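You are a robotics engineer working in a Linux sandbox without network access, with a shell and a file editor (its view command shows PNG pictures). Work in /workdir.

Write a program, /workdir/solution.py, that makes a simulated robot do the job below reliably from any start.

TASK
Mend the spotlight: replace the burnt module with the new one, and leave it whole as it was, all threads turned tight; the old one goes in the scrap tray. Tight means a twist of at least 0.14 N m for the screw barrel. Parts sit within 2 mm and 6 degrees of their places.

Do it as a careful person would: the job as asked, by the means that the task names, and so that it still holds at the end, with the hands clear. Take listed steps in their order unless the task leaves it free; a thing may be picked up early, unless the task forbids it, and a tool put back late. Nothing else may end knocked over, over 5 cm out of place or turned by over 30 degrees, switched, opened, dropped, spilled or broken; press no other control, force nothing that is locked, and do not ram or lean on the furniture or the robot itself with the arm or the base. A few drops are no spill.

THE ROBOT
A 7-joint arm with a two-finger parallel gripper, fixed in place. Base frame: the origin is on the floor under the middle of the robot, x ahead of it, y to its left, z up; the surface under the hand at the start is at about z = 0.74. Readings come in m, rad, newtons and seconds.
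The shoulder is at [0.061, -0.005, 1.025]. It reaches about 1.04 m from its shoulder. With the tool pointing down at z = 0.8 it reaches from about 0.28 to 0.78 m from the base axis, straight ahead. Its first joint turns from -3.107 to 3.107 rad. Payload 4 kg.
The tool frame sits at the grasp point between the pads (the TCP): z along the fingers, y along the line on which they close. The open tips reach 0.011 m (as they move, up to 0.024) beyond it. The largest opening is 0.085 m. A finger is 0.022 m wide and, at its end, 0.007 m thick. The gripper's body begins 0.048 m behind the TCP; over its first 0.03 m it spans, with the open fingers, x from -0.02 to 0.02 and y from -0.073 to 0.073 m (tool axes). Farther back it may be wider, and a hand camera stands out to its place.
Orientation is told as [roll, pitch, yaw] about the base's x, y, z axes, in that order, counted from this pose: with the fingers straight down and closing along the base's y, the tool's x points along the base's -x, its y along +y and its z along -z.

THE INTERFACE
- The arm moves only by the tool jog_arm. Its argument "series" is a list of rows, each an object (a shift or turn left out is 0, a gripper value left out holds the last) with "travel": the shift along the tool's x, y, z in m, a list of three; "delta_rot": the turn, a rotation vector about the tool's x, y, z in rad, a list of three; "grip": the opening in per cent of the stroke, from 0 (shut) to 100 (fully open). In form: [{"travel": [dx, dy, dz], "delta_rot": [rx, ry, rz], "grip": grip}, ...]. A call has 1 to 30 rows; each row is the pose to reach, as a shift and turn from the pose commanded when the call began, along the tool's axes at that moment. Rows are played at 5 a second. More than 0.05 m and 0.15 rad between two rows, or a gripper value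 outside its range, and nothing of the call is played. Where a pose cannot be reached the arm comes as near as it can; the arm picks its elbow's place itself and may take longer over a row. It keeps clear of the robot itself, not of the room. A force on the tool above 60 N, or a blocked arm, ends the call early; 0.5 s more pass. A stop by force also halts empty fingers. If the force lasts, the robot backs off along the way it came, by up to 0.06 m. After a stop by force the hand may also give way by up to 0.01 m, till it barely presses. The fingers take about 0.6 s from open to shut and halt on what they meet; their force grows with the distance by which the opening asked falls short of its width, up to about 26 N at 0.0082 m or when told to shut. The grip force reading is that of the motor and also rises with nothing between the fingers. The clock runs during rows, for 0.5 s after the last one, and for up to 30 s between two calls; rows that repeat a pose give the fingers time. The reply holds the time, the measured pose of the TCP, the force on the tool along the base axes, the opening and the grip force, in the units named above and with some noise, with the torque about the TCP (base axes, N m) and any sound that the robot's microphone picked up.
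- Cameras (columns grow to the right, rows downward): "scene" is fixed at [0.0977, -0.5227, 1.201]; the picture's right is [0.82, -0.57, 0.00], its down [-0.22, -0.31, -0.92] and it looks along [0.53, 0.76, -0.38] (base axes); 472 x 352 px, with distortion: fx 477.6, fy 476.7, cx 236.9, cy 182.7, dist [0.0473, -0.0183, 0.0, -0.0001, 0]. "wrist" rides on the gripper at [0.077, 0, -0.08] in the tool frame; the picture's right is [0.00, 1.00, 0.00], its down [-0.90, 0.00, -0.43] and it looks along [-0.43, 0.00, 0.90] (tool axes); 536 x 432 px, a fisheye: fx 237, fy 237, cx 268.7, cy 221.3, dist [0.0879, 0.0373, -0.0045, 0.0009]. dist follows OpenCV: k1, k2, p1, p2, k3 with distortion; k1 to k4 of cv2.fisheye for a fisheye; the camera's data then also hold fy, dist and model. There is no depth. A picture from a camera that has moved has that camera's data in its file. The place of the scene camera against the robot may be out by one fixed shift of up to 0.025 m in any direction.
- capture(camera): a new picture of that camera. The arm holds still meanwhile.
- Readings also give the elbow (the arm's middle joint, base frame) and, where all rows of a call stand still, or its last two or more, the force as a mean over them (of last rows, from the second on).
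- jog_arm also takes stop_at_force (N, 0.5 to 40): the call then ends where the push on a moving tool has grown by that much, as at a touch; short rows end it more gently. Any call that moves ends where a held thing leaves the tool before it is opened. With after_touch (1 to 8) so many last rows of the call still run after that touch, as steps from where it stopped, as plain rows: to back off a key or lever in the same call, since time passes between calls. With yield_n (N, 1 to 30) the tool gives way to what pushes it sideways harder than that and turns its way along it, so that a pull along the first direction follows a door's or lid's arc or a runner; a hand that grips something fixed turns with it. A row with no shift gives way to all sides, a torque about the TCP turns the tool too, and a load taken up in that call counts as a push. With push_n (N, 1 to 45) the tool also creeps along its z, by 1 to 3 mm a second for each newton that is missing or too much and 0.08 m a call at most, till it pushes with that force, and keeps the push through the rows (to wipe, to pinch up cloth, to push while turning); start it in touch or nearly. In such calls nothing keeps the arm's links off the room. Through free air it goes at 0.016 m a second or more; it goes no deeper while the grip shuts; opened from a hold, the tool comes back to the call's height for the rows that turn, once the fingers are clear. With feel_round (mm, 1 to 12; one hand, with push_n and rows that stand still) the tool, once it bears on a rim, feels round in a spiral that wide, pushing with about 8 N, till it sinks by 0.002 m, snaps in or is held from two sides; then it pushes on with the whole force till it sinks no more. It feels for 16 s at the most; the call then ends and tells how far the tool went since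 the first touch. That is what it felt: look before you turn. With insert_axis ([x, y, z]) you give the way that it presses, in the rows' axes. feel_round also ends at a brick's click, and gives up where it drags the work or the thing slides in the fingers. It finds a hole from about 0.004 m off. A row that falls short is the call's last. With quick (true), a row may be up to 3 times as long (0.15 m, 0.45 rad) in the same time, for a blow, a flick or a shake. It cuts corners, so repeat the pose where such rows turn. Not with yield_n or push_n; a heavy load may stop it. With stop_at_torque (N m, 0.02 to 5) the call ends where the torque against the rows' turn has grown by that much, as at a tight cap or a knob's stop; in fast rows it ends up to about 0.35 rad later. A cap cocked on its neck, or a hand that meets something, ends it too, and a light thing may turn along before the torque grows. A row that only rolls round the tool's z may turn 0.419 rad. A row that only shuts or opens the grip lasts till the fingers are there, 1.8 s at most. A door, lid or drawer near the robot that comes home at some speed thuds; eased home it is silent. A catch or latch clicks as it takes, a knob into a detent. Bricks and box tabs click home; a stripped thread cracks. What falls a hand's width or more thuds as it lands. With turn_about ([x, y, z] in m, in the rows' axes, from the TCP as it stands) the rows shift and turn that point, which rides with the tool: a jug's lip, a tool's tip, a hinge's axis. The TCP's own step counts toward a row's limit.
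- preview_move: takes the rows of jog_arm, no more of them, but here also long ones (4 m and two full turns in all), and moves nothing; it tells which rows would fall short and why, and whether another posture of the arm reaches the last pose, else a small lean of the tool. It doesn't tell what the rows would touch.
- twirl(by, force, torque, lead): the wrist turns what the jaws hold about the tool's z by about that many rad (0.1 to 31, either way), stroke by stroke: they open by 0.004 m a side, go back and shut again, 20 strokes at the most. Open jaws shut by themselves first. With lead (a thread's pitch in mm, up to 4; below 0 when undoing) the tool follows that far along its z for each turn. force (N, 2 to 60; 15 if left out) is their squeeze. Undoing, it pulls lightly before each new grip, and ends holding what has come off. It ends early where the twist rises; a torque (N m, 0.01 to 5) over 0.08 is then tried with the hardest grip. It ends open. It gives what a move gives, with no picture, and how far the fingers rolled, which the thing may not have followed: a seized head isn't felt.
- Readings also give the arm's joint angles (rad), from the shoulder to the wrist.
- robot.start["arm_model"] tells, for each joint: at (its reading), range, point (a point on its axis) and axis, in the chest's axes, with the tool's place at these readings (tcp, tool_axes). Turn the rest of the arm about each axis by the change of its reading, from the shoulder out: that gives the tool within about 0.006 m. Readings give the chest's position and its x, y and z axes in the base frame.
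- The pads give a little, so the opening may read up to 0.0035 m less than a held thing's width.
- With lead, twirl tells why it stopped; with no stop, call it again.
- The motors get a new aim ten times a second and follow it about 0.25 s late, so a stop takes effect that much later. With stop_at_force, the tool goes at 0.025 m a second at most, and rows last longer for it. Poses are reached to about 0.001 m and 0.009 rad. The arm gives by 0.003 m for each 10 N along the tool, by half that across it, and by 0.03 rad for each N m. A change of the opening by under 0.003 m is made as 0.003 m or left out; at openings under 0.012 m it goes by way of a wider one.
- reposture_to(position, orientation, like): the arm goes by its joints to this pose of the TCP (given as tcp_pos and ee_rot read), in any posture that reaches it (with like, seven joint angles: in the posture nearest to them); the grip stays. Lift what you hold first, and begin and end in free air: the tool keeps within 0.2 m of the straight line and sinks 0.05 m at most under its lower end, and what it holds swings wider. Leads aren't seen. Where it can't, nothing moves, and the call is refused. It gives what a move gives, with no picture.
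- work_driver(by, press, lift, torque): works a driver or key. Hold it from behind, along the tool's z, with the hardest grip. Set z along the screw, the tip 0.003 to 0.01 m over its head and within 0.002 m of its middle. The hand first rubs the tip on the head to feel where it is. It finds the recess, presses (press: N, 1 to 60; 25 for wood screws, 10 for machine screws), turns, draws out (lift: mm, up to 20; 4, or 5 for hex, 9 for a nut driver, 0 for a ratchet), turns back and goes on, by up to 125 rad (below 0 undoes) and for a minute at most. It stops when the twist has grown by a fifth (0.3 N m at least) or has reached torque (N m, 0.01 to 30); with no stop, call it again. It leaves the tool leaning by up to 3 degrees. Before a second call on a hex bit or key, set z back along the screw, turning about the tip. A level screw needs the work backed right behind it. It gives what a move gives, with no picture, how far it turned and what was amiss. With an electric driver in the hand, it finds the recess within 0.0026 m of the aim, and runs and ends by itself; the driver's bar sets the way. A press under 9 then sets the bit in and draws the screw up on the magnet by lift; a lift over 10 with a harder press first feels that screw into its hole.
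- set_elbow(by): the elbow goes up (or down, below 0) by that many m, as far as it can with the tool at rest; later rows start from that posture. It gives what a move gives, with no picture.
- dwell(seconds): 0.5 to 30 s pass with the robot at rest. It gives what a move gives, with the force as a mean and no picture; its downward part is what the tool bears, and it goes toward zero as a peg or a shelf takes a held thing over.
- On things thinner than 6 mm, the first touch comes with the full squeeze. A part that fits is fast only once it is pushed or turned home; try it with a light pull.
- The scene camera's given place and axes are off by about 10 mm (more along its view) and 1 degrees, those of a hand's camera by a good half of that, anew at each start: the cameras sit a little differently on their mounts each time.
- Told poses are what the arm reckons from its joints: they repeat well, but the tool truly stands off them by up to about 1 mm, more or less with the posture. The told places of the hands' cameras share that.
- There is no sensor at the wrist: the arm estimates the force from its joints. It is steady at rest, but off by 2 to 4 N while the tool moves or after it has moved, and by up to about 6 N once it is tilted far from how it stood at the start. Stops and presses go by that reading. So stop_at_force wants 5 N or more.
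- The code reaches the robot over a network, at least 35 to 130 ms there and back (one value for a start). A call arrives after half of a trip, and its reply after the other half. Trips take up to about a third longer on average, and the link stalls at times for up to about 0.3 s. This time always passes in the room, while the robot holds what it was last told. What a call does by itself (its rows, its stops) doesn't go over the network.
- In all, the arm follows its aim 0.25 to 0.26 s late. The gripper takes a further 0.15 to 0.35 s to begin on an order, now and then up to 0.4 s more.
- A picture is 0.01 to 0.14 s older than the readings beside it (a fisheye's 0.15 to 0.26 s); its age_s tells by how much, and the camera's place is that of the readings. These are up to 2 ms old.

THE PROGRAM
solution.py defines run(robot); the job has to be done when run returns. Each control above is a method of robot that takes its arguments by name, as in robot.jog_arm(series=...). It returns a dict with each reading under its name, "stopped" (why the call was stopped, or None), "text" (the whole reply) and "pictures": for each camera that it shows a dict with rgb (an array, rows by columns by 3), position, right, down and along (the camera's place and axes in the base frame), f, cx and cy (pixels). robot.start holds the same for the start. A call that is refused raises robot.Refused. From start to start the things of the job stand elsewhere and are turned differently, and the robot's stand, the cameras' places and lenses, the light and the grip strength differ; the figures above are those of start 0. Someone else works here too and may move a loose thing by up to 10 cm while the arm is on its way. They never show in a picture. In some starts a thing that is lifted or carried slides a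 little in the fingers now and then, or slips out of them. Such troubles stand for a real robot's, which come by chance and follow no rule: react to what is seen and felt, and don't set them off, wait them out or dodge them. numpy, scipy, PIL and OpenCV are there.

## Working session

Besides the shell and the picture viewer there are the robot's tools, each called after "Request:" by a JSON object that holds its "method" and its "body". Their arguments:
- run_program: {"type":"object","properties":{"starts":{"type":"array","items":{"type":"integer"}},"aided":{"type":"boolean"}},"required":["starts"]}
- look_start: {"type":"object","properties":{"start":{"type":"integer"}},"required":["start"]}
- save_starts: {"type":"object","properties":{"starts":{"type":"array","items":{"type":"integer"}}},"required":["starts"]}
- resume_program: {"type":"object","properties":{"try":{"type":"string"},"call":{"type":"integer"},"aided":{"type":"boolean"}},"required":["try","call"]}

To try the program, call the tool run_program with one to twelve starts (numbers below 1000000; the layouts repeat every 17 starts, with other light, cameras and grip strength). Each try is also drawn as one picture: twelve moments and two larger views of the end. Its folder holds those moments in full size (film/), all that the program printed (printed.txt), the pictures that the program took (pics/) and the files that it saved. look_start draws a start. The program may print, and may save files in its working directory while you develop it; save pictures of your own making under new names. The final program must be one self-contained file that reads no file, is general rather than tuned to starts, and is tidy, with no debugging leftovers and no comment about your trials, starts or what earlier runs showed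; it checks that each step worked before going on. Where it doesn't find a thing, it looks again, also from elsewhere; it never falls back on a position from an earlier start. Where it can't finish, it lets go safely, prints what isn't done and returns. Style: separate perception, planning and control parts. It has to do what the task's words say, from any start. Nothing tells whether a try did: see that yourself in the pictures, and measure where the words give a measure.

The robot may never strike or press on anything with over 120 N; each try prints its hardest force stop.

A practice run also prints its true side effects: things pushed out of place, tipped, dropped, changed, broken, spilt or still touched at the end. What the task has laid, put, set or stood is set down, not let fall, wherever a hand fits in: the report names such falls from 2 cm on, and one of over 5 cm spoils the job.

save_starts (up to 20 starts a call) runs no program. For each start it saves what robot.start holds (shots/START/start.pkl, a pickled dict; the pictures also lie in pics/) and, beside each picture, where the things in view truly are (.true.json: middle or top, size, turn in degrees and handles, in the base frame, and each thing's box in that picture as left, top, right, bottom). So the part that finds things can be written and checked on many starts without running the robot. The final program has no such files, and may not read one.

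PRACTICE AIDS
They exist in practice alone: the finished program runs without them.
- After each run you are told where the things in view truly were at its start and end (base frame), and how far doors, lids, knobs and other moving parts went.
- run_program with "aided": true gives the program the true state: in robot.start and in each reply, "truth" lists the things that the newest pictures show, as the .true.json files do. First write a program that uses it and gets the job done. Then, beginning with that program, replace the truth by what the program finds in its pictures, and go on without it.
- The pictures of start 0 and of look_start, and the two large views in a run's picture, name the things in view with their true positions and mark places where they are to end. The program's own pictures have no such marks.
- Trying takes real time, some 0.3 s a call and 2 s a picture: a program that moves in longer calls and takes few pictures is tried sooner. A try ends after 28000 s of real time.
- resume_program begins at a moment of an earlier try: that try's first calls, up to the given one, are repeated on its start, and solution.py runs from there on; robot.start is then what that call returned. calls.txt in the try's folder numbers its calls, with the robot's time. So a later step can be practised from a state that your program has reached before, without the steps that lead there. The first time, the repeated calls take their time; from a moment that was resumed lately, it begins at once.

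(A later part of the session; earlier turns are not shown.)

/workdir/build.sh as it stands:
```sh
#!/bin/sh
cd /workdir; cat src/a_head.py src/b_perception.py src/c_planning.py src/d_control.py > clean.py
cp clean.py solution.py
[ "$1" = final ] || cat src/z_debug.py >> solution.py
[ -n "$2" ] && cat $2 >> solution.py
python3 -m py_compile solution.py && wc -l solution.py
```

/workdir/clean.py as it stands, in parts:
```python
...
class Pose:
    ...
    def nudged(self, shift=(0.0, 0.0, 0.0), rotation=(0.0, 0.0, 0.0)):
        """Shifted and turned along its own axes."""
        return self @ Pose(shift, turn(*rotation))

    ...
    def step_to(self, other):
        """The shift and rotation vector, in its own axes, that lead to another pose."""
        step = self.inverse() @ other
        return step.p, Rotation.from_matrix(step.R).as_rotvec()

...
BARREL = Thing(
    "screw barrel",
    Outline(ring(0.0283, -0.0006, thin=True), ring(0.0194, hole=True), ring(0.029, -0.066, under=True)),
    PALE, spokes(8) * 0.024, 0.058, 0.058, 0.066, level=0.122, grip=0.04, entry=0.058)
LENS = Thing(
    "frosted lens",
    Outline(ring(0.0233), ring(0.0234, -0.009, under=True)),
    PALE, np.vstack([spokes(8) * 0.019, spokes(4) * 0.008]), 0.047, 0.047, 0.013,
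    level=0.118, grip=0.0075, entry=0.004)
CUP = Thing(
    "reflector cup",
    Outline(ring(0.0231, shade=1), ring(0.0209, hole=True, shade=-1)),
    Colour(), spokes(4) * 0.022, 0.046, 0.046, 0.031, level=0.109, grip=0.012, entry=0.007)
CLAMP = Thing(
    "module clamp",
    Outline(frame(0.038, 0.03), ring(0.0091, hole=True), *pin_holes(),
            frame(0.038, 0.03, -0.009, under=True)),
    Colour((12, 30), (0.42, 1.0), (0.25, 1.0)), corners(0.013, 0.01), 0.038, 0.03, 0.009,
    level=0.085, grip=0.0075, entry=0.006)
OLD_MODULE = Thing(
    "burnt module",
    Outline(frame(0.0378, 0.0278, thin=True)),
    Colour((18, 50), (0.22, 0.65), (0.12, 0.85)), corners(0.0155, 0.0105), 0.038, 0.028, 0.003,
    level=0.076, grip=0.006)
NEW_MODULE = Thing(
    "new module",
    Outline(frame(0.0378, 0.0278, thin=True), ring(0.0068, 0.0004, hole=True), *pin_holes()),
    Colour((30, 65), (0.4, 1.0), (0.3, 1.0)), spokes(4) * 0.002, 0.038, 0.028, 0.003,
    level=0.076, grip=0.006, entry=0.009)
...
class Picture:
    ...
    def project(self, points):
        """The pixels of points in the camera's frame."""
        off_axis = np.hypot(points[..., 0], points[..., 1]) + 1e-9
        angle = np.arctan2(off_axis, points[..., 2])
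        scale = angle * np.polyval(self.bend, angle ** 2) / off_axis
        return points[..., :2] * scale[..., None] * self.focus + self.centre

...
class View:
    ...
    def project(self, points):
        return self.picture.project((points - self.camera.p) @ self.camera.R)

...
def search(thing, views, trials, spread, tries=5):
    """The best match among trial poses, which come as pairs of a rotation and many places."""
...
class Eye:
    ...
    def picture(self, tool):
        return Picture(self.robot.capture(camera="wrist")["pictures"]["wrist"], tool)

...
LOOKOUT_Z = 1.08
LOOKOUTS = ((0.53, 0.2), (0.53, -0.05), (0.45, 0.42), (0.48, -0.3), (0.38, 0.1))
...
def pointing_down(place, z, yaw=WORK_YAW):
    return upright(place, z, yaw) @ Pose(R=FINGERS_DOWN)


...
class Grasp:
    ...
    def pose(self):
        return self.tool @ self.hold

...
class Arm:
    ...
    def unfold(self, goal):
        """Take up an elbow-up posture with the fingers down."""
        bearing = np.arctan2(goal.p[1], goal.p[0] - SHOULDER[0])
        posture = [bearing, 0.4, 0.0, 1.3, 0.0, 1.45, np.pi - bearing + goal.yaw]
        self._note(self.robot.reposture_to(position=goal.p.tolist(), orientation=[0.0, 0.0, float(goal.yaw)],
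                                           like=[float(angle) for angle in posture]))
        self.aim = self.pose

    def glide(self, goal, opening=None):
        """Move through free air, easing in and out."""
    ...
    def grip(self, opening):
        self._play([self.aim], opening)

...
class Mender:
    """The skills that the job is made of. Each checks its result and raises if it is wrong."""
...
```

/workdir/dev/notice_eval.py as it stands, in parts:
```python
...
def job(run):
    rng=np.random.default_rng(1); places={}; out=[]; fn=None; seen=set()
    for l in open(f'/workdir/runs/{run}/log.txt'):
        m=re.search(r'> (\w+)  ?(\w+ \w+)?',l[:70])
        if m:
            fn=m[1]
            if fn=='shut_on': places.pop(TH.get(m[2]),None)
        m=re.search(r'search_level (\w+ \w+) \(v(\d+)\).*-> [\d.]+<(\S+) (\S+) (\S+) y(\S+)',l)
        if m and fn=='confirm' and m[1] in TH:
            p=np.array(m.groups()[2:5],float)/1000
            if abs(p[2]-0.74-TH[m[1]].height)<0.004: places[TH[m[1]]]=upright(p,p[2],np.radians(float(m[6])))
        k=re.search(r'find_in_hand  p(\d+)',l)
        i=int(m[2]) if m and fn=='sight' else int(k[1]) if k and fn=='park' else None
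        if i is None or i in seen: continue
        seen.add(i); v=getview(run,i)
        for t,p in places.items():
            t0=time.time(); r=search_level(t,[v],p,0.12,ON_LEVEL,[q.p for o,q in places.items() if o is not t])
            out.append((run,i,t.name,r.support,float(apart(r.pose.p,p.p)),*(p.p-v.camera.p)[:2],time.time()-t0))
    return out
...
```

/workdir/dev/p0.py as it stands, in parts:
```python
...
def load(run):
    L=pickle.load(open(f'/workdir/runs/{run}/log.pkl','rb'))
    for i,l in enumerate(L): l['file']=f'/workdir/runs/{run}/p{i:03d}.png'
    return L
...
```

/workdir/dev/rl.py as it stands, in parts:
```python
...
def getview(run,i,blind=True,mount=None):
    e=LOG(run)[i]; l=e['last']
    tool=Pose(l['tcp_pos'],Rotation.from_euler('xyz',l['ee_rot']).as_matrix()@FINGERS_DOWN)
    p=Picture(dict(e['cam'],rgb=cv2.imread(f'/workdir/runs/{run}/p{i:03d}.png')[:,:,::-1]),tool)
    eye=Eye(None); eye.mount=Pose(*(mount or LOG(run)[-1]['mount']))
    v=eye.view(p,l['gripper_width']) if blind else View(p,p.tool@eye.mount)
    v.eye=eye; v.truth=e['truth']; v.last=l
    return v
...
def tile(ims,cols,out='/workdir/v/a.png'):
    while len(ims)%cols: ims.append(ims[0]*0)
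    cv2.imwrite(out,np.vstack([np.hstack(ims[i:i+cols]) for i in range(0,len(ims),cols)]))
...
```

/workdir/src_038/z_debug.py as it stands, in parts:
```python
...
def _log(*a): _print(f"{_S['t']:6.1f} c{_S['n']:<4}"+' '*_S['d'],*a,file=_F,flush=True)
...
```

Request:
{"method": "run_program", "body": {"starts": [100,101,102,103,104,105,106,107,108,109,110,111], "aided": true}}

```text
start 100: the program ran to its end; ended at 276 s after 190 calls; force stops 0; side effects: spot burnt was dropped, not set down; picture: runs/040_start100/film.png
truly, at the start (base frame, m): module middle [0.652, 0.43, 0.759], turned -90.0 degrees; frosted lens middle [0.692, 0.23, 0.852], turned -90.0 degrees; screw barrel middle [0.692, 0.23, 0.829], turned -90.0 degrees; scrap tray top [0.603, 0.049, 0.744], turned -111.0 degrees
truly, at the end (base frame, m): module middle [0.656, 0.389, 0.747], turned 69.0 degrees; reflector cup middle [0.609, 0.303, 0.756], turned -36.0 degrees; frosted lens middle [0.462, 0.216, 0.746], turned -104.0 degrees; module clamp middle [0.492, 0.29, 0.744], turned -105.0 degrees; screw barrel middle [0.407, 0.275, 0.769], turned -153.0 degrees; burnt module middle [0.659, 0.139, 0.741], turned -90.0 degrees; scrap tray top [0.603, 0.049, 0.744], turned -111.0 degrees; spotlight body middle [0.692, 0.23, 0.784], turned -91.0 degrees; scrap tray middle [0.603, 0.049, 0.755], turned -111.0 degrees; leaflet middle [0.967, 0.167, 0.873], turned -97.0 degrees
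screw barrel 0 (0.769, 90)
frosted lens 0 (0.746, 180)
reflector cup 0 (0.756, 58)
module clamp 0 (0.744, 0)
burnt module 0 (0.741, 0)
new module -0.18 (0.747, 180)

start 101: the program ran to its end; ended at 231 s after 162 calls; force stops 0; side effects: none; picture: runs/040_start101/film.png
truly, at the start (base frame, m): module middle [0.652, 0.38, 0.759], turned -90.0 degrees; frosted lens middle [0.692, 0.18, 0.852], turned -90.0 degrees; screw barrel middle [0.692, 0.18, 0.829], turned -90.0 degrees; scrap tray top [0.585, -0.062, 0.744], turned -123.0 degrees
truly, at the end (base frame, m): module middle [0.652, 0.38, 0.759], turned -90.0 degrees; reflector cup middle [0.582, 0.186, 0.756], turned -107.0 degrees; frosted lens middle [0.592, 0.12, 0.747], turned -77.0 degrees; module clamp middle [0.584, 0.231, 0.744], turned -98.0 degrees; screw barrel middle [0.407, -0.068, 0.769], turned -140.0 degrees; burnt module middle [0.692, 0.18, 0.814], turned -91.0 degrees; scrap tray top [0.587, -0.072, 0.744], turned -127.0 degrees; spotlight body middle [0.692, 0.18, 0.784], turned -91.0 degrees; scrap tray middle [0.587, -0.072, 0.755], turned -127.0 degrees; leaflet middle [0.995, 0.275, 0.873], turned -85.0 degrees
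screw barrel 0 (0.769, 90)
frosted lens 0 (0.747, 0)
reflector cup 0.02 (0.756, 180)
module clamp 0.07 (0.744, 180)
burnt module 0.1 (0.814, 0)

start 102: the program ran to its end; ended at 123 s after 70 calls; force stops 0; side effects: none; picture: runs/040_start102/film.png
truly, at the start (base frame, m): module middle [0.602, 0.33, 0.759], turned -90.0 degrees; frosted lens middle [0.642, 0.13, 0.852], turned -90.0 degrees; screw barrel middle [0.642, 0.13, 0.829], turned -90.0 degrees; scrap tray top [0.549, -0.117, 0.744], turned -114.0 degrees; spotlight body middle [0.642, 0.13, 0.784], turned -90.0 degrees; leaflet middle [0.851, 0.18, 0.873], turned -94.0 degrees
truly, at the end (base frame, m): module middle [0.602, 0.33, 0.759], turned -90.0 degrees; frosted lens middle [0.642, 0.13, 0.852], turned -86.0 degrees; screw barrel middle [0.642, 0.13, 0.834], turned -91.0 degrees; scrap tray top [0.549, -0.117, 0.744], turned -114.0 degrees; spotlight body middle [0.642, 0.13, 0.784], turned -89.0 degrees; leaflet middle [0.851, 0.18, 0.873], turned -94.0 degrees; scrap tray middle [0.549, -0.117, 0.755], turned -114.0 degrees
screw barrel 0 (0.834, 0)

start 103: the program ran to its end; ended at 259 s after 178 calls; force stops 0; side effects: spot burnt was dropped, not set down; picture: runs/040_start103/film.png
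truly, at the start (base frame, m): module middle [0.702, 0.23, 0.759], turned -90.0 degrees; frosted lens middle [0.742, 0.03, 0.852], turned -90.0 degrees; screw barrel middle [0.742, 0.03, 0.829], turned -90.0 degrees; scrap tray top [0.642, -0.238, 0.744], turned -128.0 degrees
truly, at the end (base frame, m): module middle [0.703, 0.226, 0.759], turned -90.0 degrees; reflector cup middle [0.665, 0.159, 0.756], turned 24.0 degrees; frosted lens middle [0.625, 0.067, 0.746], turned -33.0 degrees; module clamp middle [0.659, 0.044, 0.744], turned 69.0 degrees; screw barrel middle [0.598, 0.007, 0.769], turned -3.0 degrees; burnt module middle [0.667, -0.214, 0.745], turned -93.0 degrees; scrap tray top [0.642, -0.238, 0.744], turned -128.0 degrees; spotlight body middle [0.742, 0.03, 0.784], turned -91.0 degrees; leaflet middle [1.009, 0.099, 0.873], turned -87.0 degrees; scrap tray middle [0.642, -0.238, 0.755], turned -128.0 degrees
screw barrel 0 (0.769, 90)
frosted lens -0.03 (0.746, 0)
reflector cup 0 (0.756, 180)
module clamp -0.33 (0.744, 180)
burnt module 0.11 (0.745, 0)
new module 0 (0.759, 0)

start 104: the program ran to its end; ended at 200 s after 138 calls; force stops 0; side effects: none; picture: runs/040_start104/film.png
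truly, at the start (base frame, m): module middle [0.552, 0.28, 0.759], turned -90.0 degrees; frosted lens middle [0.592, 0.08, 0.852], turned -90.0 degrees; screw barrel middle [0.592, 0.08, 0.829], turned -90.0 degrees; scrap tray top [0.573, -0.159, 0.744], turned -129.0 degrees
truly, at the end (base frame, m): module middle [0.552, 0.28, 0.759], turned -90.0 degrees; reflector cup middle [0.419, 0.049, 0.756], turned -133.0 degrees; frosted lens middle [0.356, 0.136, 0.747], turned -72.0 degrees; module clamp middle [0.592, 0.08, 0.822], turned -91.0 degrees; screw barrel middle [0.598, -0.051, 0.769], turned 87.0 degrees; burnt module middle [0.592, 0.08, 0.814], turned -91.0 degrees; scrap tray top [0.573, -0.164, 0.744], turned -129.0 degrees; spotlight body middle [0.592, 0.08, 0.784], turned -91.0 degrees; leaflet middle [0.785, 0.174, 0.873], turned -77.0 degrees; scrap tray middle [0.573, -0.164, 0.755], turned -129.0 degrees
screw barrel -0.02 (0.769, 90)
frosted lens 0.34 (0.747, 0)
reflector cup 0 (0.756, 180)
module clamp 0 (0.822, 0)

start 105: the program ran to its end; ended at 132 s after 74 calls; force stops 0; side effects: none; picture: runs/040_start105/film.png
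truly, at the start (base frame, m): module middle [0.652, 0.28, 0.759], turned -90.0 degrees; frosted lens middle [0.692, 0.08, 0.852], turned -90.0 degrees; screw barrel middle [0.692, 0.08, 0.829], turned -90.0 degrees; scrap tray top [0.63, -0.174, 0.744], turned -61.0 degrees; spotlight body middle [0.692, 0.08, 0.784], turned -90.0 degrees
truly, at the end (base frame, m): module middle [0.652, 0.28, 0.759], turned -90.0 degrees; frosted lens middle [0.692, 0.081, 0.852], turned -89.0 degrees; screw barrel middle [0.692, 0.08, 0.834], turned -84.0 degrees; scrap tray top [0.63, -0.174, 0.744], turned -61.0 degrees; spotlight body middle [0.692, 0.08, 0.784], turned -89.0 degrees; leaflet middle [0.917, 0.137, 0.873], turned -81.0 degrees; scrap tray middle [0.63, -0.174, 0.755], turned -61.0 degrees
screw barrel 0 (0.834, 0)

start 106: the program ran to its end; ended at 155 s after 94 calls; force stops 0; side effects: none; picture: runs/040_start106/film.png
truly, at the start (base frame, m): module middle [0.602, 0.33, 0.759], turned -90.0 degrees; frosted lens middle [0.642, 0.13, 0.852], turned -90.0 degrees; screw barrel middle [0.642, 0.13, 0.829], turned -90.0 degrees; scrap tray top [0.612, -0.051, 0.744], turned -99.0 degrees; spotlight body middle [0.642, 0.13, 0.784], turned -90.0 degrees; scrap tray middle [0.612, -0.051, 0.755], turned -99.0 degrees
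truly, at the end (base frame, m): module middle [0.602, 0.33, 0.759], turned -90.0 degrees; reflector cup middle [0.642, 0.131, 0.834], turned -90.0 degrees; frosted lens middle [0.642, 0.131, 0.852], turned -90.0 degrees; module clamp middle [0.642, 0.131, 0.821], turned -90.0 degrees; screw barrel middle [0.517, 0.111, 0.769], turned -18.0 degrees; burnt module middle [0.642, 0.131, 0.814], turned -90.0 degrees; scrap tray top [0.612, -0.051, 0.744], turned -99.0 degrees; spotlight body middle [0.642, 0.131, 0.784], turned -90.0 degrees; scrap tray middle [0.612, -0.051, 0.755], turned -99.0 degrees; leaflet middle [0.875, 0.213, 0.873], turned -75.0 degrees
screw barrel 0.0 (0.769, 90)
frosted lens 0 (0.852, 0)

start 107: the program ran to its end; ended at 232 s after 162 calls; force stops 0; side effects: none; picture: runs/040_start107/film.png
truly, at the start (base frame, m): module middle [0.602, 0.38, 0.759], turned -90.0 degrees; frosted lens middle [0.642, 0.18, 0.852], turned -90.0 degrees; screw barrel middle [0.642, 0.18, 0.829], turned -90.0 degrees; scrap tray top [0.607, -0.08, 0.744], turned -124.0 degrees; scrap tray middle [0.607, -0.08, 0.755], turned -124.0 degrees; spotlight body middle [0.642, 0.18, 0.784], turned -90.0 degrees; bulb body middle [0.602, -0.312, 0.78], turned 0.0 degrees; leaflet middle [0.869, 0.056, 0.873], turned -81.0 degrees
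truly, at the end (base frame, m): module middle [0.602, 0.38, 0.759], turned -90.0 degrees; reflector cup middle [0.535, 0.177, 0.762], turned -169.0 degrees; frosted lens middle [0.512, 0.218, 0.746], turned -24.0 degrees; module clamp middle [0.575, 0.266, 0.744], turned 143.0 degrees; screw barrel middle [0.485, 0.148, 0.769], turned -171.0 degrees; burnt module middle [0.642, 0.18, 0.814], turned -90.0 degrees; scrap tray top [0.607, -0.08, 0.744], turned -124.0 degrees; spotlight body middle [0.642, 0.18, 0.784], turned -90.0 degrees; leaflet middle [0.869, 0.056, 0.873], turned -81.0 degrees; scrap tray middle [0.607, -0.08, 0.755], turned -124.0 degrees
screw barrel 0 (0.769, 90)
frosted lens 0 (0.746, 0)
reflector cup 0.21 (0.762, 162)
module clamp 0 (0.744, 180)
burnt module -0.03 (0.814, 0)

start 108: the program ran to its end; ended at 180 s after 110 calls; force stops 0; side effects: none; picture: runs/040_start108/film.png
truly, at the start (base frame, m): module middle [0.602, 0.38, 0.759], turned -90.0 degrees; frosted lens middle [0.642, 0.18, 0.852], turned -90.0 degrees; screw barrel middle [0.642, 0.18, 0.829], turned -90.0 degrees; scrap tray top [0.65, 0.024, 0.744], turned -91.0 degrees; bulb body middle [0.602, -0.312, 0.78], turned 0.0 degrees; bulb body middle [0.602, -0.39, 0.78], turned 0.0 degrees; bulb driver middle [0.687, -0.312, 0.761], turned -90.0 degrees; bulb body middle [0.602, -0.468, 0.78], turned 0.0 degrees; bulb driver middle [0.687, -0.39, 0.761], turned -90.0 degrees; bulb driver middle [0.687, -0.468, 0.761], turned -90.0 degrees; scrap tray middle [0.65, 0.024, 0.755], turned -91.0 degrees
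truly, at the end (base frame, m): module middle [0.602, 0.38, 0.759], turned -90.0 degrees; reflector cup middle [0.642, 0.18, 0.834], turned -88.0 degrees; frosted lens middle [0.512, 0.246, 0.747], turned -79.0 degrees; module clamp middle [0.642, 0.18, 0.821], turned -89.0 degrees; screw barrel middle [0.482, 0.115, 0.769], turned -110.0 degrees; burnt module middle [0.642, 0.18, 0.814], turned -89.0 degrees; scrap tray top [0.65, 0.024, 0.744], turned -91.0 degrees; spotlight body middle [0.642, 0.18, 0.784], turned -89.0 degrees; scrap tray middle [0.65, 0.024, 0.755], turned -91.0 degrees; leaflet middle [0.89, 0.114, 0.873], turned -85.0 degrees
screw barrel 0 (0.769, 90)
frosted lens 0 (0.747, 0)
reflector cup 0 (0.834, 0)

start 109: the program ran to its end; ended at 151 s after 94 calls; force stops 0; side effects: none; picture: runs/040_start109/film.png
truly, at the start (base frame, m): module middle [0.652, 0.43, 0.759], turned -90.0 degrees; frosted lens middle [0.692, 0.23, 0.852], turned -90.0 degrees; screw barrel middle [0.692, 0.23, 0.829], turned -90.0 degrees; scrap tray top [0.66, 0.014, 0.744], turned -69.0 degrees
truly, at the end (base frame, m): module middle [0.652, 0.43, 0.759], turned -90.0 degrees; reflector cup middle [0.692, 0.231, 0.834], turned -104.0 degrees; frosted lens middle [0.692, 0.231, 0.852], turned -88.0 degrees; module clamp middle [0.692, 0.23, 0.821], turned -89.0 degrees; screw barrel middle [0.527, 0.067, 0.769], turned -67.0 degrees; burnt module middle [0.692, 0.23, 0.814], turned -89.0 degrees; scrap tray top [0.66, 0.014, 0.744], turned -69.0 degrees; spotlight body middle [0.692, 0.23, 0.784], turned -89.0 degrees; leaflet middle [0.901, 0.344, 0.873], turned -78.0 degrees; scrap tray middle [0.66, 0.014, 0.755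], turned -69.0 degrees
screw barrel -0.02 (0.769, 90)
frosted lens -0.33 (0.852, 0)

start 110: the program ran to its end; ended at 133 s after 74 calls; force stops 0; side effects: none; picture: runs/040_start110/film.png
truly, at the start (base frame, m): module middle [0.602, 0.331, 0.759], turned -89.0 degrees; frosted lens middle [0.642, 0.13, 0.852], turned -90.0 degrees; screw barrel middle [0.642, 0.13, 0.829], turned -90.0 degrees; scrap tray top [0.753, -0.115, 0.744], turned -91.0 degrees; spotlight body middle [0.642, 0.13, 0.784], turned -90.0 degrees; leaflet middle [0.855, 0.206, 0.873], turned -101.0 degrees
truly, at the end (base frame, m): module middle [0.602, 0.331, 0.759], turned -89.0 degrees; frosted lens middle [0.641, 0.131, 0.852], turned -89.0 degrees; screw barrel middle [0.642, 0.13, 0.834], turned -89.0 degrees; scrap tray top [0.753, -0.115, 0.744], turned -91.0 degrees; spotlight body middle [0.642, 0.13, 0.784], turned -89.0 degrees; leaflet middle [0.855, 0.206, 0.873], turned -101.0 degrees; scrap tray middle [0.753, -0.115, 0.755], turned -91.0 degrees
screw barrel -0.07 (0.834, 0)

start 111: the program ran to its end; ended at 160 s after 98 calls; force stops 0; side effects: none; picture: runs/040_start111/film.png
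truly, at the start (base frame, m): module middle [0.652, 0.28, 0.759], turned -90.0 degrees; frosted lens middle [0.692, 0.08, 0.852], turned -90.0 degrees; screw barrel middle [0.692, 0.08, 0.829], turned -90.0 degrees; scrap tray top [0.7, -0.128, 0.744], turned -128.0 degrees; spotlight body middle [0.692, 0.08, 0.784], turned -90.0 degrees; scrap tray middle [0.7, -0.128, 0.755], turned -128.0 degrees
truly, at the end (base frame, m): module middle [0.652, 0.28, 0.759], turned -90.0 degrees; reflector cup middle [0.692, 0.08, 0.834], turned -90.0 degrees; frosted lens middle [0.693, 0.08, 0.852], turned -89.0 degrees; module clamp middle [0.692, 0.08, 0.821], turned -90.0 degrees; screw barrel middle [0.59, -0.127, 0.773], turned 136.0 degrees; scrap tray top [0.701, -0.128, 0.744], turned -128.0 degrees; spotlight body middle [0.692, 0.08, 0.784], turned -90.0 degrees; leaflet middle [0.928, -0.007, 0.873], turned -97.0 degrees; scrap tray middle [0.701, -0.128, 0.755], turned -128.0 degrees
screw barrel -0.15 (0.773, 180)
frosted lens 0 (0.852, 0)
```

```bash
cd /workdir && grep -H -E "DROP|PICS" runs/040*/log.txt | sed 's/runs\/040_start//; s/\/log.txt//' | cut -c1-170 | grep -B1 PICS | grep -v '^--'; cat > dev/o1.py <<'EOF'
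exec(open('/workdir/dev/rl.py').read())
import re
def cases(pat='040*'):
    for f in sorted(glob.glob(f'/workdir/runs/{pat}/log.txt')):
        run=f.split('/')[-2]; L=open(f).read().splitlines()
        for i,l in enumerate(L):
            m=re.search(r'PICS (.*) (\d+)$',l)
            if m:
                d=[x for x in L[:i] if 'DROP' in x][-1]; c,yaw,tilt=eval(re.search(r'(\(\[.*\))',d).group(1))
                part={p.name:p for p in (BARREL,LENS,CUP,CLAMP,OLD_MODULE,NEW_MODULE)}[m.group(1)]
                yield run,part,int(m.group(2)),np.array(c),yaw,tilt
def crop(v,c,half=50,S=4):
    u=v.project(c).round().astype(int); x0,y0=np.clip(u-half,0,[536-2*half,432-2*half])
    return cv2.resize(v.picture.image[y0:y0+2*half,x0:x0+2*half,::-1].clip(0,255).astype(np.uint8),(320,320),interpolation=cv2.INTER_CUBIC)
if __name__=='__main__' and len(sys.argv)>1 and sys.argv[0].endswith('o1.py'):
    ims=[]
    for run,part,n,c,yaw,tilt in cases():
        if any(a in part.name for a in sys.argv[1:]):
            print(run,part.name,tilt)
            for k in ((0,2,3,1) if part is not BARREL else (0,2)): ims.append(crop(getview(run,n+k),c,(45 if k>1 else 30)*(2 if part is BARREL else 1)))
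    tile(ims,4)
EOF
python3 dev/o1.py cup
```

```text
100: 134.4 c74   !! DROP screw barrel pitch 0 k 4 6 ([0.407, 0.275, 0.769], -153.0, 90) lamp [0.692  0.2304]
100: 134.4 c74   !! PICS screw barrel 16
100: 164.0 c98   !! DROP frosted lens pitch 0 k 4 7 ([0.462, 0.216, 0.746], -104.0, 180) lamp [0.692  0.2306]
100: 164.0 c98   !! PICS frosted lens 24
100: 192.7 c122  !! DROP reflector cup pitch 0 k 5 6 ([0.6, 0.282, 0.756], 42.0, 58) lamp [0.6921 0.2305]
100: 192.7 c122  !! PICS reflector cup 32
100: 268.2 c182  !! DROP new module pitch -0.18 k 6 11 ([0.656, 0.389, 0.747], 69.0, 180) lamp [0.6921 0.2303]
100: 268.2 c182  !! PICS new module 50
101: 119.9 c66   !! DROP screw barrel pitch 0 k 2 8 ([0.407, -0.068, 0.769], -140.0, 90) lamp [0.6919 0.1812]
101: 119.9 c66   !! PICS screw barrel 12
101: 168.7 c106  !! DROP reflector cup pitch 0.02 k 1 6 ([0.582, 0.187, 0.756], -107.0, 180) lamp [0.6922 0.1803]
101: 168.7 c106  !! PICS reflector cup 24
101: 198.1 c134  !! DROP module clamp pitch 0.07 k 7 7 ([0.584, 0.231, 0.744], -98.0, 180) lamp [0.6917 0.181 ]
101: 198.1 c134  !! PICS module clamp 34
103: 125.5 c70   !! DROP screw barrel pitch 0 k 8 8 ([0.597, 0.008, 0.769], -2.0, 90) lamp [0.7417 0.0305]
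103: 125.5 c70   !! PICS screw barrel 14
103: 172.7 c110  !! DROP reflector cup pitch 0 k 5 7 ([0.665, 0.159, 0.756], 24.0, 180) lamp [0.7419 0.0308]
103: 172.7 c110  !! PICS reflector cup 26
103: 204.9 c138  !! DROP module clamp pitch -0.33 k 2 9 ([0.659, 0.044, 0.744], 69.0, 180) lamp [0.7416 0.031 ]
103: 204.9 c138  !! PICS module clamp 36
104: 118.9 c66   !! DROP screw barrel pitch -0.02 k 7 8 ([0.598, -0.051, 0.769], 87.0, 90) lamp [0.5919 0.0805]
104: 118.9 c66   !! PICS screw barrel 12
104: 165.8 c106  !! DROP reflector cup pitch 0 k 5 8 ([0.419, 0.049, 0.756], -133.0, 180) lamp [0.5921 0.0806]
104: 165.8 c106  !! PICS reflector cup 24
106: 122.5 c66   !! DROP screw barrel pitch 0.0 k 8 8 ([0.517, 0.111, 0.769], -18.0, 90) lamp [0.6422 0.1306]
106: 122.5 c66   !! PICS screw barrel 12
107: 120.3 c66   !! DROP screw barrel pitch 0 k 8 8 ([0.487, 0.149, 0.769], -171.0, 90) lamp [0.642  0.1806]
107: 120.3 c66   !! PICS screw barrel 12
107: 167.5 c106  !! DROP reflector cup pitch 0.21 k 3 8 ([0.536, 0.178, 0.762], -168.0, 162) lamp [0.6419 0.1809]
107: 167.5 c106  !! PICS reflector cup 24
107: 197.3 c134  !! DROP module clamp pitch 0 k 2 8 ([0.575, 0.266, 0.744], 143.0, 180) lamp [0.642 0.181]
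107: 197.3 c134  !! PICS module clamp 34
108: 127.7 c66   !! DROP screw barrel pitch 0 k 3 8 ([0.482, 0.115, 0.769], -110.0, 90) lamp [0.6419 0.1807]
108: 127.7 c66   !! PICS screw barrel 12
109: 120.0 c66   !! DROP screw barrel pitch -0.02 k 2 8 ([0.527, 0.067, 0.769], -67.0, 90) lamp [0.6917 0.2301]
109: 120.0 c66   !! PICS screw barrel 12
111: 128.4 c70   !! DROP screw barrel pitch -0.15 k 5 8 ([0.59, -0.127, 0.773], 136.0, 180) lamp [0.6925 0.0798]
111: 128.4 c70   !! PICS screw barrel 14
040_start100 reflector cup 58
040_start101 reflector cup 180
040_start103 reflector cup 180
040_start104 reflector cup 180
040_start107 reflector cup 162
```

View /workdir/v/a.png

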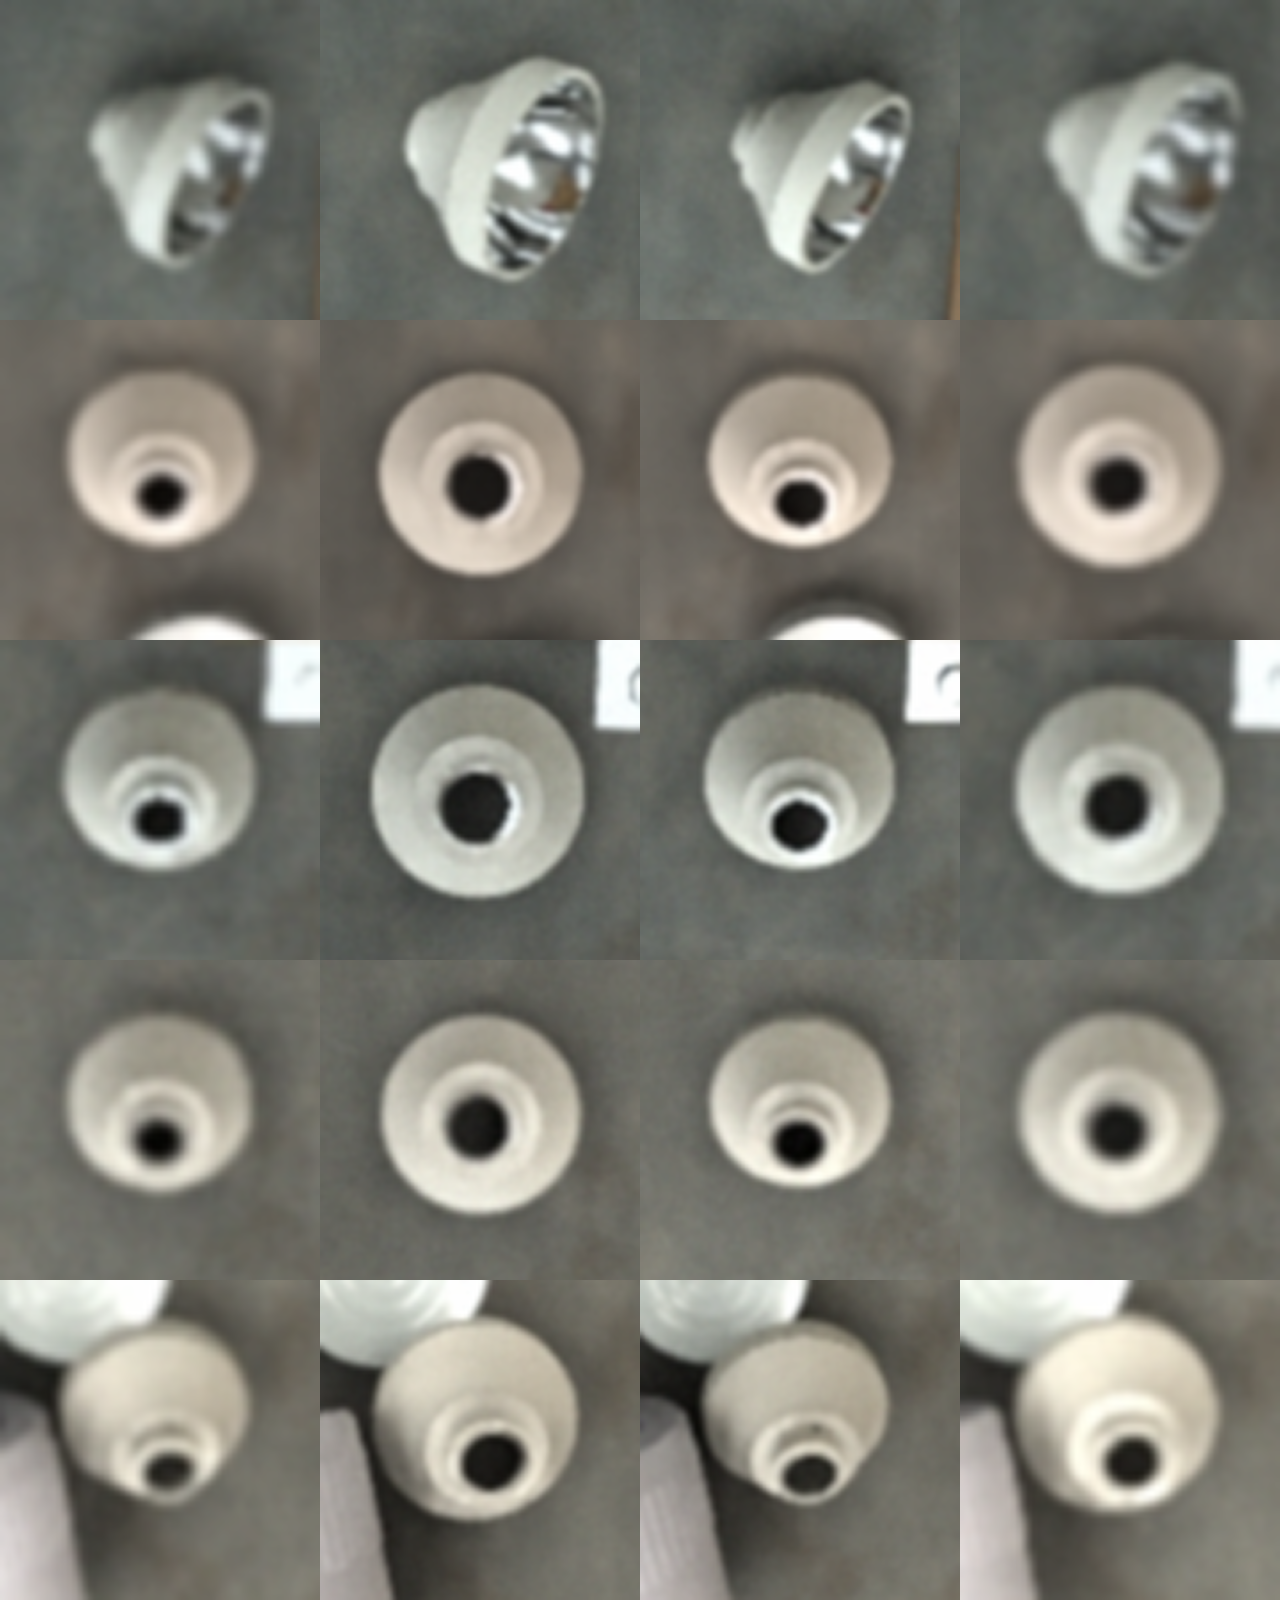

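```bash
cd /workdir && python3 dev/o1.py lens clamp new; cp v/a.png v/b.png; python3 dev/o1.py barrel; python3 -c "
import cv2
for f in 'ab':
    im=cv2.imread(f'v/{f}.png'); cv2.imwrite(f'v/{f}.png',cv2.resize(im,None,fx=0.8,fy=0.8,interpolation=cv2.INTER_AREA))"
```

```text
040_start100 frosted lens 180
040_start100 new module 180
040_start101 module clamp 180
040_start103 module clamp 180
040_start107 module clamp 180
040_start100 screw barrel 90
040_start101 screw barrel 90
040_start103 screw barrel 90
040_start104 screw barrel 90
040_start106 screw barrel 90
040_start107 screw barrel 90
040_start108 screw barrel 90
040_start109 screw barrel 90
040_start111 screw barrel 180
```

View /workdir/v/b.png

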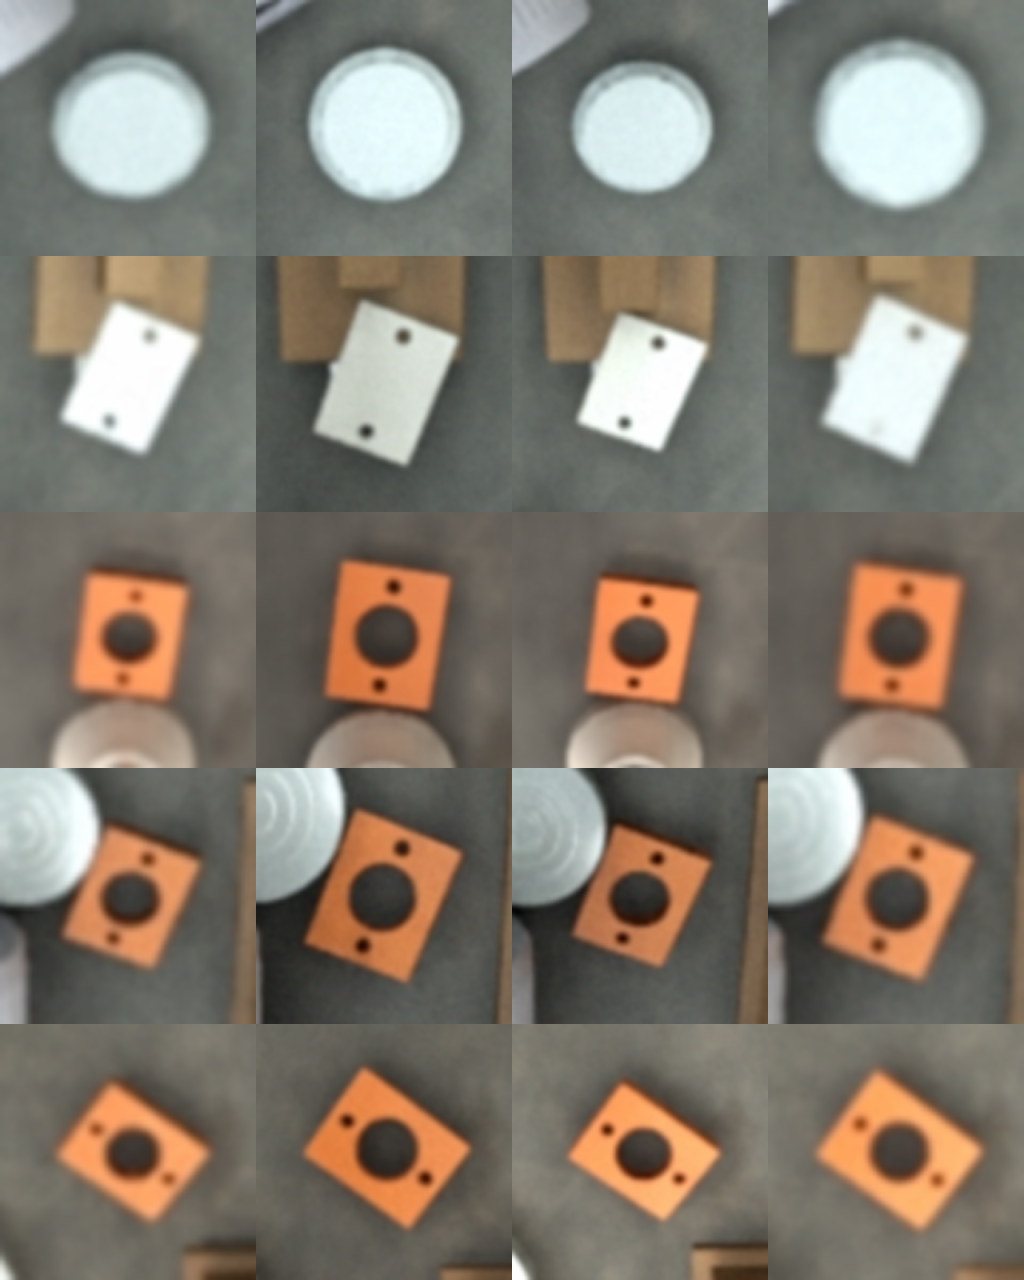

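View /workdir/v/a.png

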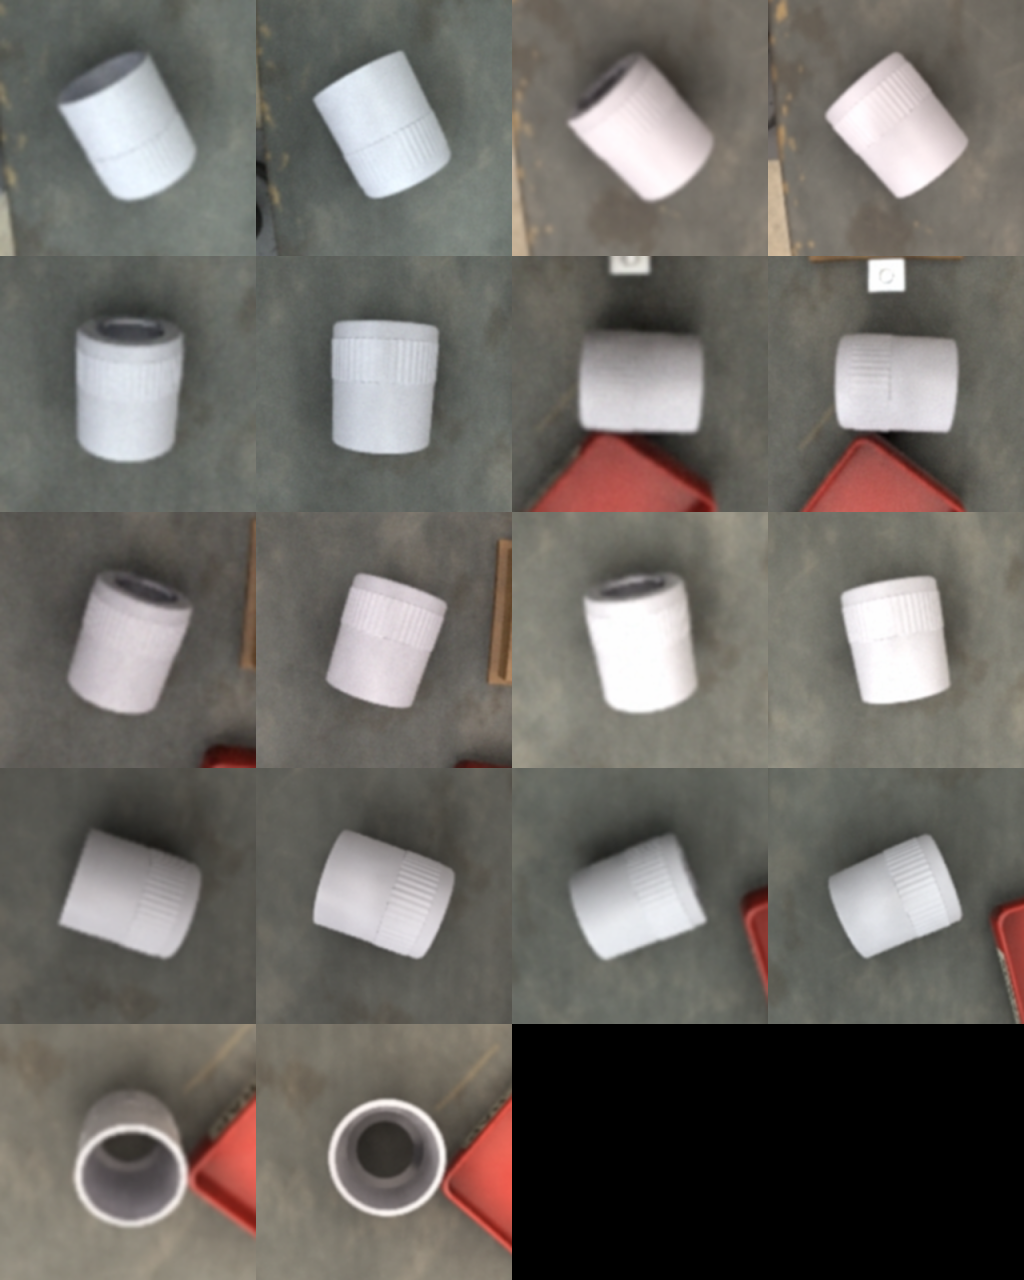

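```bash
cd /workdir && python3 -c "
import pickle
s=pickle.load(open('shots/0/start.pkl','rb')); m=s['arm_model']
print(m if not isinstance(m,dict) else {k:(v if k!='joints' else [j['range'] for j in v]) for k,v in m.items()}); print(list(s))
"; cat > dev/f_lean.py <<'EOF'

def _run(robot):
    m=Mender(robot); a=m.arm
    a.unfold(pointing_down(LOOKOUTS[0], LOOKOUT_Z)); a.grip(0.045)
    J=lambda: (np.round(a.reply.get('joint angles',a.reply.get('joint_angles')),2),np.round(a.reply['elbow'],2))
    for spot in ((0.4,0.45),(0.55,0.4),(0.4,0.2),(0.6,0.1),(0.4,-0.05),(0.45,-0.25)):
        for name,place,lean in (('down',spot,0),('pick',spot,65),('down',spot,0),('place',np.subtract(spot,(0,0.16)),-45),('down',spot,0)):
            goal=pointing_down(place,0.9).nudged(rotation=(0,np.radians(lean),0))
            try: a.glide(goal); ok='ok'
            except Mishap: ok='FAIL '+a.reply['text'][-200:]
            _log('!!',spot,name,ok,*J(),np.round(a.pose.step_to(goal)[1],2),a.reply['force'])
            if name!='down' and spot==(0.4,0.2): robot.capture(camera='scene')
        a.unfold(pointing_down(spot,0.95))
EOF
./build.sh dev dev/f_lean.py
```

```text
{'at': [0.2426, 0.26075, -0.4564, 1.40918, 0.11484, 1.49714, 2.44713], 'range': [[-3.05433, 3.05433], [-2.19911, 2.19911], [-3.05433, 3.05433], [0.03491, 2.53073], [-3.05433, 3.05433], [-2.04204, 2.04204], [-3.05433, 3.05433]], 'point': [[0.06, 0.0, -0.1284], [0.0613, -0.0052, 0.0], [0.1155, 0.0016, 0.2033], [0.1641, 0.0195, 0.4073], [0.3199, 0.1574, 0.3928], [0.401, 0.2251, 0.3851], [0.4011, 0.2252, 0.2176]], 'axis': [[0.0, 0.0, 1.0], [-0.2402, 0.9707, 0.0], [-0.2502, -0.0619, -0.9662], [-0.629, 0.7691, 0.1136], [-0.7667, -0.6378, 0.0729], [-0.6396, 0.7687, -0.0007], [-0.0011, 0.0001, 1.0]], 'slides': [False, False, False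, False, False, False, False], 'tcp': [0.4012, 0.2252, 0.0756], 'tool_axes': [[-1.0, 0.0005, -0.0011], [0.0005, 1.0, -0.0001], [0.0011, -0.0001, -1.0]]}
['stopped', 'text', 'time', 'tcp_pos', 'ee_rot', 'force', 'torque', 'gripper_width', 'finger_force', 'joint angles', 'elbow', 'chest position', 'chest axes', 'pictures', 'arm_model']
1449 solution.py
```

Request:
{"method": "run_program", "body": {"starts": [103], "aided": true}}

```text
start 103: the program ran to its end; ended at 105 s after 40 calls; force stops 0; side effects: none; picture: runs/041_start103/film.png
truly, at the start (base frame, m): module middle [0.702, 0.23, 0.759], turned -90.0 degrees; frosted lens middle [0.742, 0.03, 0.852], turned -90.0 degrees; screw barrel middle [0.742, 0.03, 0.829], turned -90.0 degrees; scrap tray top [0.642, -0.238, 0.744], turned -128.0 degrees
truly, at the end (base frame, m): frosted lens middle [0.742, 0.03, 0.852], turned -90.0 degrees; screw barrel middle [0.742, 0.03, 0.829], turned -90.0 degrees; scrap tray top [0.642, -0.238, 0.744], turned -128.0 degrees; scrap tray middle [0.642, -0.238, 0.755], turned -128.0 degrees; bulb body middle [0.702, -0.462, 0.78], turned 0.0 degrees; bulb body middle [0.702, -0.54, 0.78], turned 0.0 degrees; bulb driver middle [0.787, -0.462, 0.761], turned -90.0 degrees; spotlight body middle [0.742, 0.03, 0.784], turned -90.0 degrees
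```

```bash
cd /workdir && grep -A3 '!!' runs/041*/log.txt | grep -v '  \. ' | cut -c1-330
```

```text
   8.2 c3    !! (0.4, 0.45) down ok [ 0.98  0.72  0.1   1.28 -0.07  1.14  0.7 ] [0.22 0.23 1.34] [ 0.  0. -0.] [0.0, 0.7, 0.9]
  11.9 c4    !! (0.4, 0.45) pick ok [-0.28  1.31 -1.28  2.07 -0.55 -0.16  1.96] [ 0.45 -0.12  1.14] [0.   0.   0.01] [-1.0, 3.6, 0.6]
  15.6 c5    !! (0.4, 0.45) down ok [ 0.99  0.72  0.14  1.29 -0.1   1.14  0.71] [0.22 0.23 1.34] [ 0.01 -0.   -0.01] [-2.4, 1.4, -0.2]
  16.9 c6    !! (0.4, 0.45) place FAIL 0.0001, -0.0006, 1.0]]
hardest press of base, trunk or arm so far: 62 N
stops so far: 1
stopped in row 4: the arm was blocked (forearm on something outside); the commanded pose is now the measured one [ 1.    0.73  0.16  1.26 -0.04  1.24  0.7 ] [0.22 0.23 1.34] [ 0.   -0.69 -0.02] [-1.6, 1.2, 2.5]
  18.2 c7    !! (0.4, 0.45) down ok [ 0.99  0.72  0.13  1.28 -0.09  1.14  0.7 ] [0.22 0.23 1.34] [ 0.    0.   -0.01] [-2.2, -0.5, 0.7]
  21.5 c9    !! (0.55, 0.4) down ok [ 0.72  0.9   0.1   0.93 -0.08  1.32  0.93] [0.31 0.21 1.29] [-0.  0. -0.] [-2.3, 0.1, 2.0]
  25.1 c10   !! (0.55, 0.4) pick ok [-0.24  1.09 -0.85  1.64 -0.86  0.52  2.17] [ 0.42 -0.1   1.22] [0.01 0.   0.  ] [-1.2, 5.1, -0.6]
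  28.8 c11   !! (0.55, 0.4) down ok [ 0.72  0.89  0.09  0.94 -0.07  1.31  0.93] [0.31 0.21 1.29] [ 0. -0.  0.] [-1.2, 0.9, 2.2]
  31.5 c12   !! (0.55, 0.4) place ok [0.87 1.1  0.35 0.82 0.3  1.74 0.92] [0.31 0.28 1.22] [ 0. -0. -0.] [-1.7, 2.1, -0.2]
  34.3 c13   !! (0.55, 0.4) down ok [ 0.71  0.89  0.08  0.93 -0.07  1.32  0.92] [0.31 0.21 1.29] [-0. -0. -0.] [-0.9, -0.3, 1.7]
  38.4 c15   !! (0.4, 0.2) down ok [ 0.59  0.38  0.09  1.9  -0.04  0.86  1.09] [0.19 0.08 1.42] [-0. -0. -0.] [-1.0, 3.0, 2.5]
  42.0 c16   !! (0.4, 0.2) pick ok [-0.74  0.9  -0.72  2.17 -0.95  0.72  2.63] [ 0.3  -0.23  1.29] [-0.    0.    0.01] [0.0, 2.2, 0.5]
  45.6 c18   !! (0.4, 0.2) down ok [ 0.56  0.38  0.03  1.9  -0.01  0.86  1.05] [0.2  0.08 1.41] [ 0.    0.01 -0.  ] [-2.7, 1.1, 2.3]
  48.4 c19   !! (0.4, 0.2) place ok [0.84 0.61 0.28 1.9  0.52 1.17 0.65] [0.23 0.18 1.37] [ 0.  0. -0.] [-0.8, -0.6, -0.1]
  51.3 c21   !! (0.4, 0.2) down ok [ 0.53  0.38  0.01  1.9  -0.    0.86  1.05] [0.2  0.08 1.41] [ 0. -0.  0.] [-2.6, 0.5, 0.2]
  55.9 c23   !! (0.6, 0.1) down ok [ 0.01  0.72 -0.3   1.34  0.22  1.13  1.23] [ 0.34 -0.    1.34] [-0. -0. -0.] [-1.2, 1.0, -1.4]
  59.5 c24   !! (0.6, 0.1) pick ok [-0.74  1.18 -0.85  1.37 -0.37  1.1   1.99] [ 0.34 -0.26  1.19] [ 0.  0. -0.] [1.4, 2.5, -0.3]
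  63.0 c25   !! (0.6, 0.1) down ok [ 0.01  0.72 -0.31  1.33  0.22  1.13  1.22] [ 0.34 -0.    1.34] [-0. -0. -0.] [-2.5, 0.6, 1.7]
  65.8 c26   !! (0.6, 0.1) place ok [0.31 0.83 0.05 1.38 0.75 1.28 0.94] [0.36 0.09 1.31] [-0. -0. -0.] [-0.7, 1.2, 0.5]
  68.6 c27   !! (0.6, 0.1) down ok [ 0.01  0.72 -0.31  1.34  0.23  1.12  1.22] [ 0.33 -0.    1.34] [-0.  0. -0.] [-2.9, 0.9, -0.5]
  73.2 c29   !! (0.4, -0.05) down ok [-0.1   0.28  0.06  2.06 -0.02  0.8   1.75] [ 0.18 -0.02  1.43] [ 0.  0. -0.] [-1.3, 2.4, 1.8]
  76.8 c30   !! (0.4, -0.05) pick ok [-0.84  0.85 -0.11  1.76 -0.66  1.48  2.72] [ 0.27 -0.24  1.3 ] [0. 0. 0.] [-3.0, 4.1, 0.7]
  80.3 c31   !! (0.4, -0.05) down ok [-0.08  0.28  0.08  2.06 -0.03  0.8   1.75] [ 0.18 -0.01  1.43] [-0.  0. -0.] [-3.2, 0.7, 0.2]
  83.1 c32   !! (0.4, -0.05) place ok [0.41 0.52 0.53 2.19 0.93 0.68 0.83] [0.26 0.08 1.39] [-0. -0. -0.] [-2.5, 1.8, 2.0]
  85.8 c33   !! (0.4, -0.05) down ok [-0.09  0.28  0.07  2.06 -0.02  0.8   1.74] [ 0.18 -0.02  1.43] [0. 0. 0.] [-2.5, 0.5, -0.9]
  91.0 c35   !! (0.45, -0.25) down ok [-0.9   0.57 -0.5   1.66  0.31  0.99  1.86] [ 0.19 -0.18  1.38] [ 0.  0. -0.] [-1.4, 2.4, 1.0]
  94.6 c36   !! (0.45, -0.25) pick ok [-1.17  1.26 -0.69  0.91 -0.18  1.87  2.23] [ 0.21 -0.37  1.15] [-0.    0.01  0.  ] [-0.7, 3.1, -1.8]
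  98.4 c37   !! (0.45, -0.25) down ok [-0.89  0.57 -0.49  1.66  0.31  0.99  1.87] [ 0.2  -0.18  1.38] [-0.  0.  0.] [-2.6, -0.2, -0.4]
 101.2 c38   !! (0.45, -0.25) place ok [-0.42  0.61  0.05  1.87  1.28  0.7   0.98] [ 0.28 -0.1   1.37] [ 0.  0. -0.] [-1.3, 1.0, 0.6]
 103.9 c39   !! (0.45, -0.25) down ok [-0.89  0.57 -0.48  1.66  0.31  0.99  1.87] [ 0.2  -0.18  1.38] [-0.  0.  0.] [-2.3, -1.2, 0.1]
```

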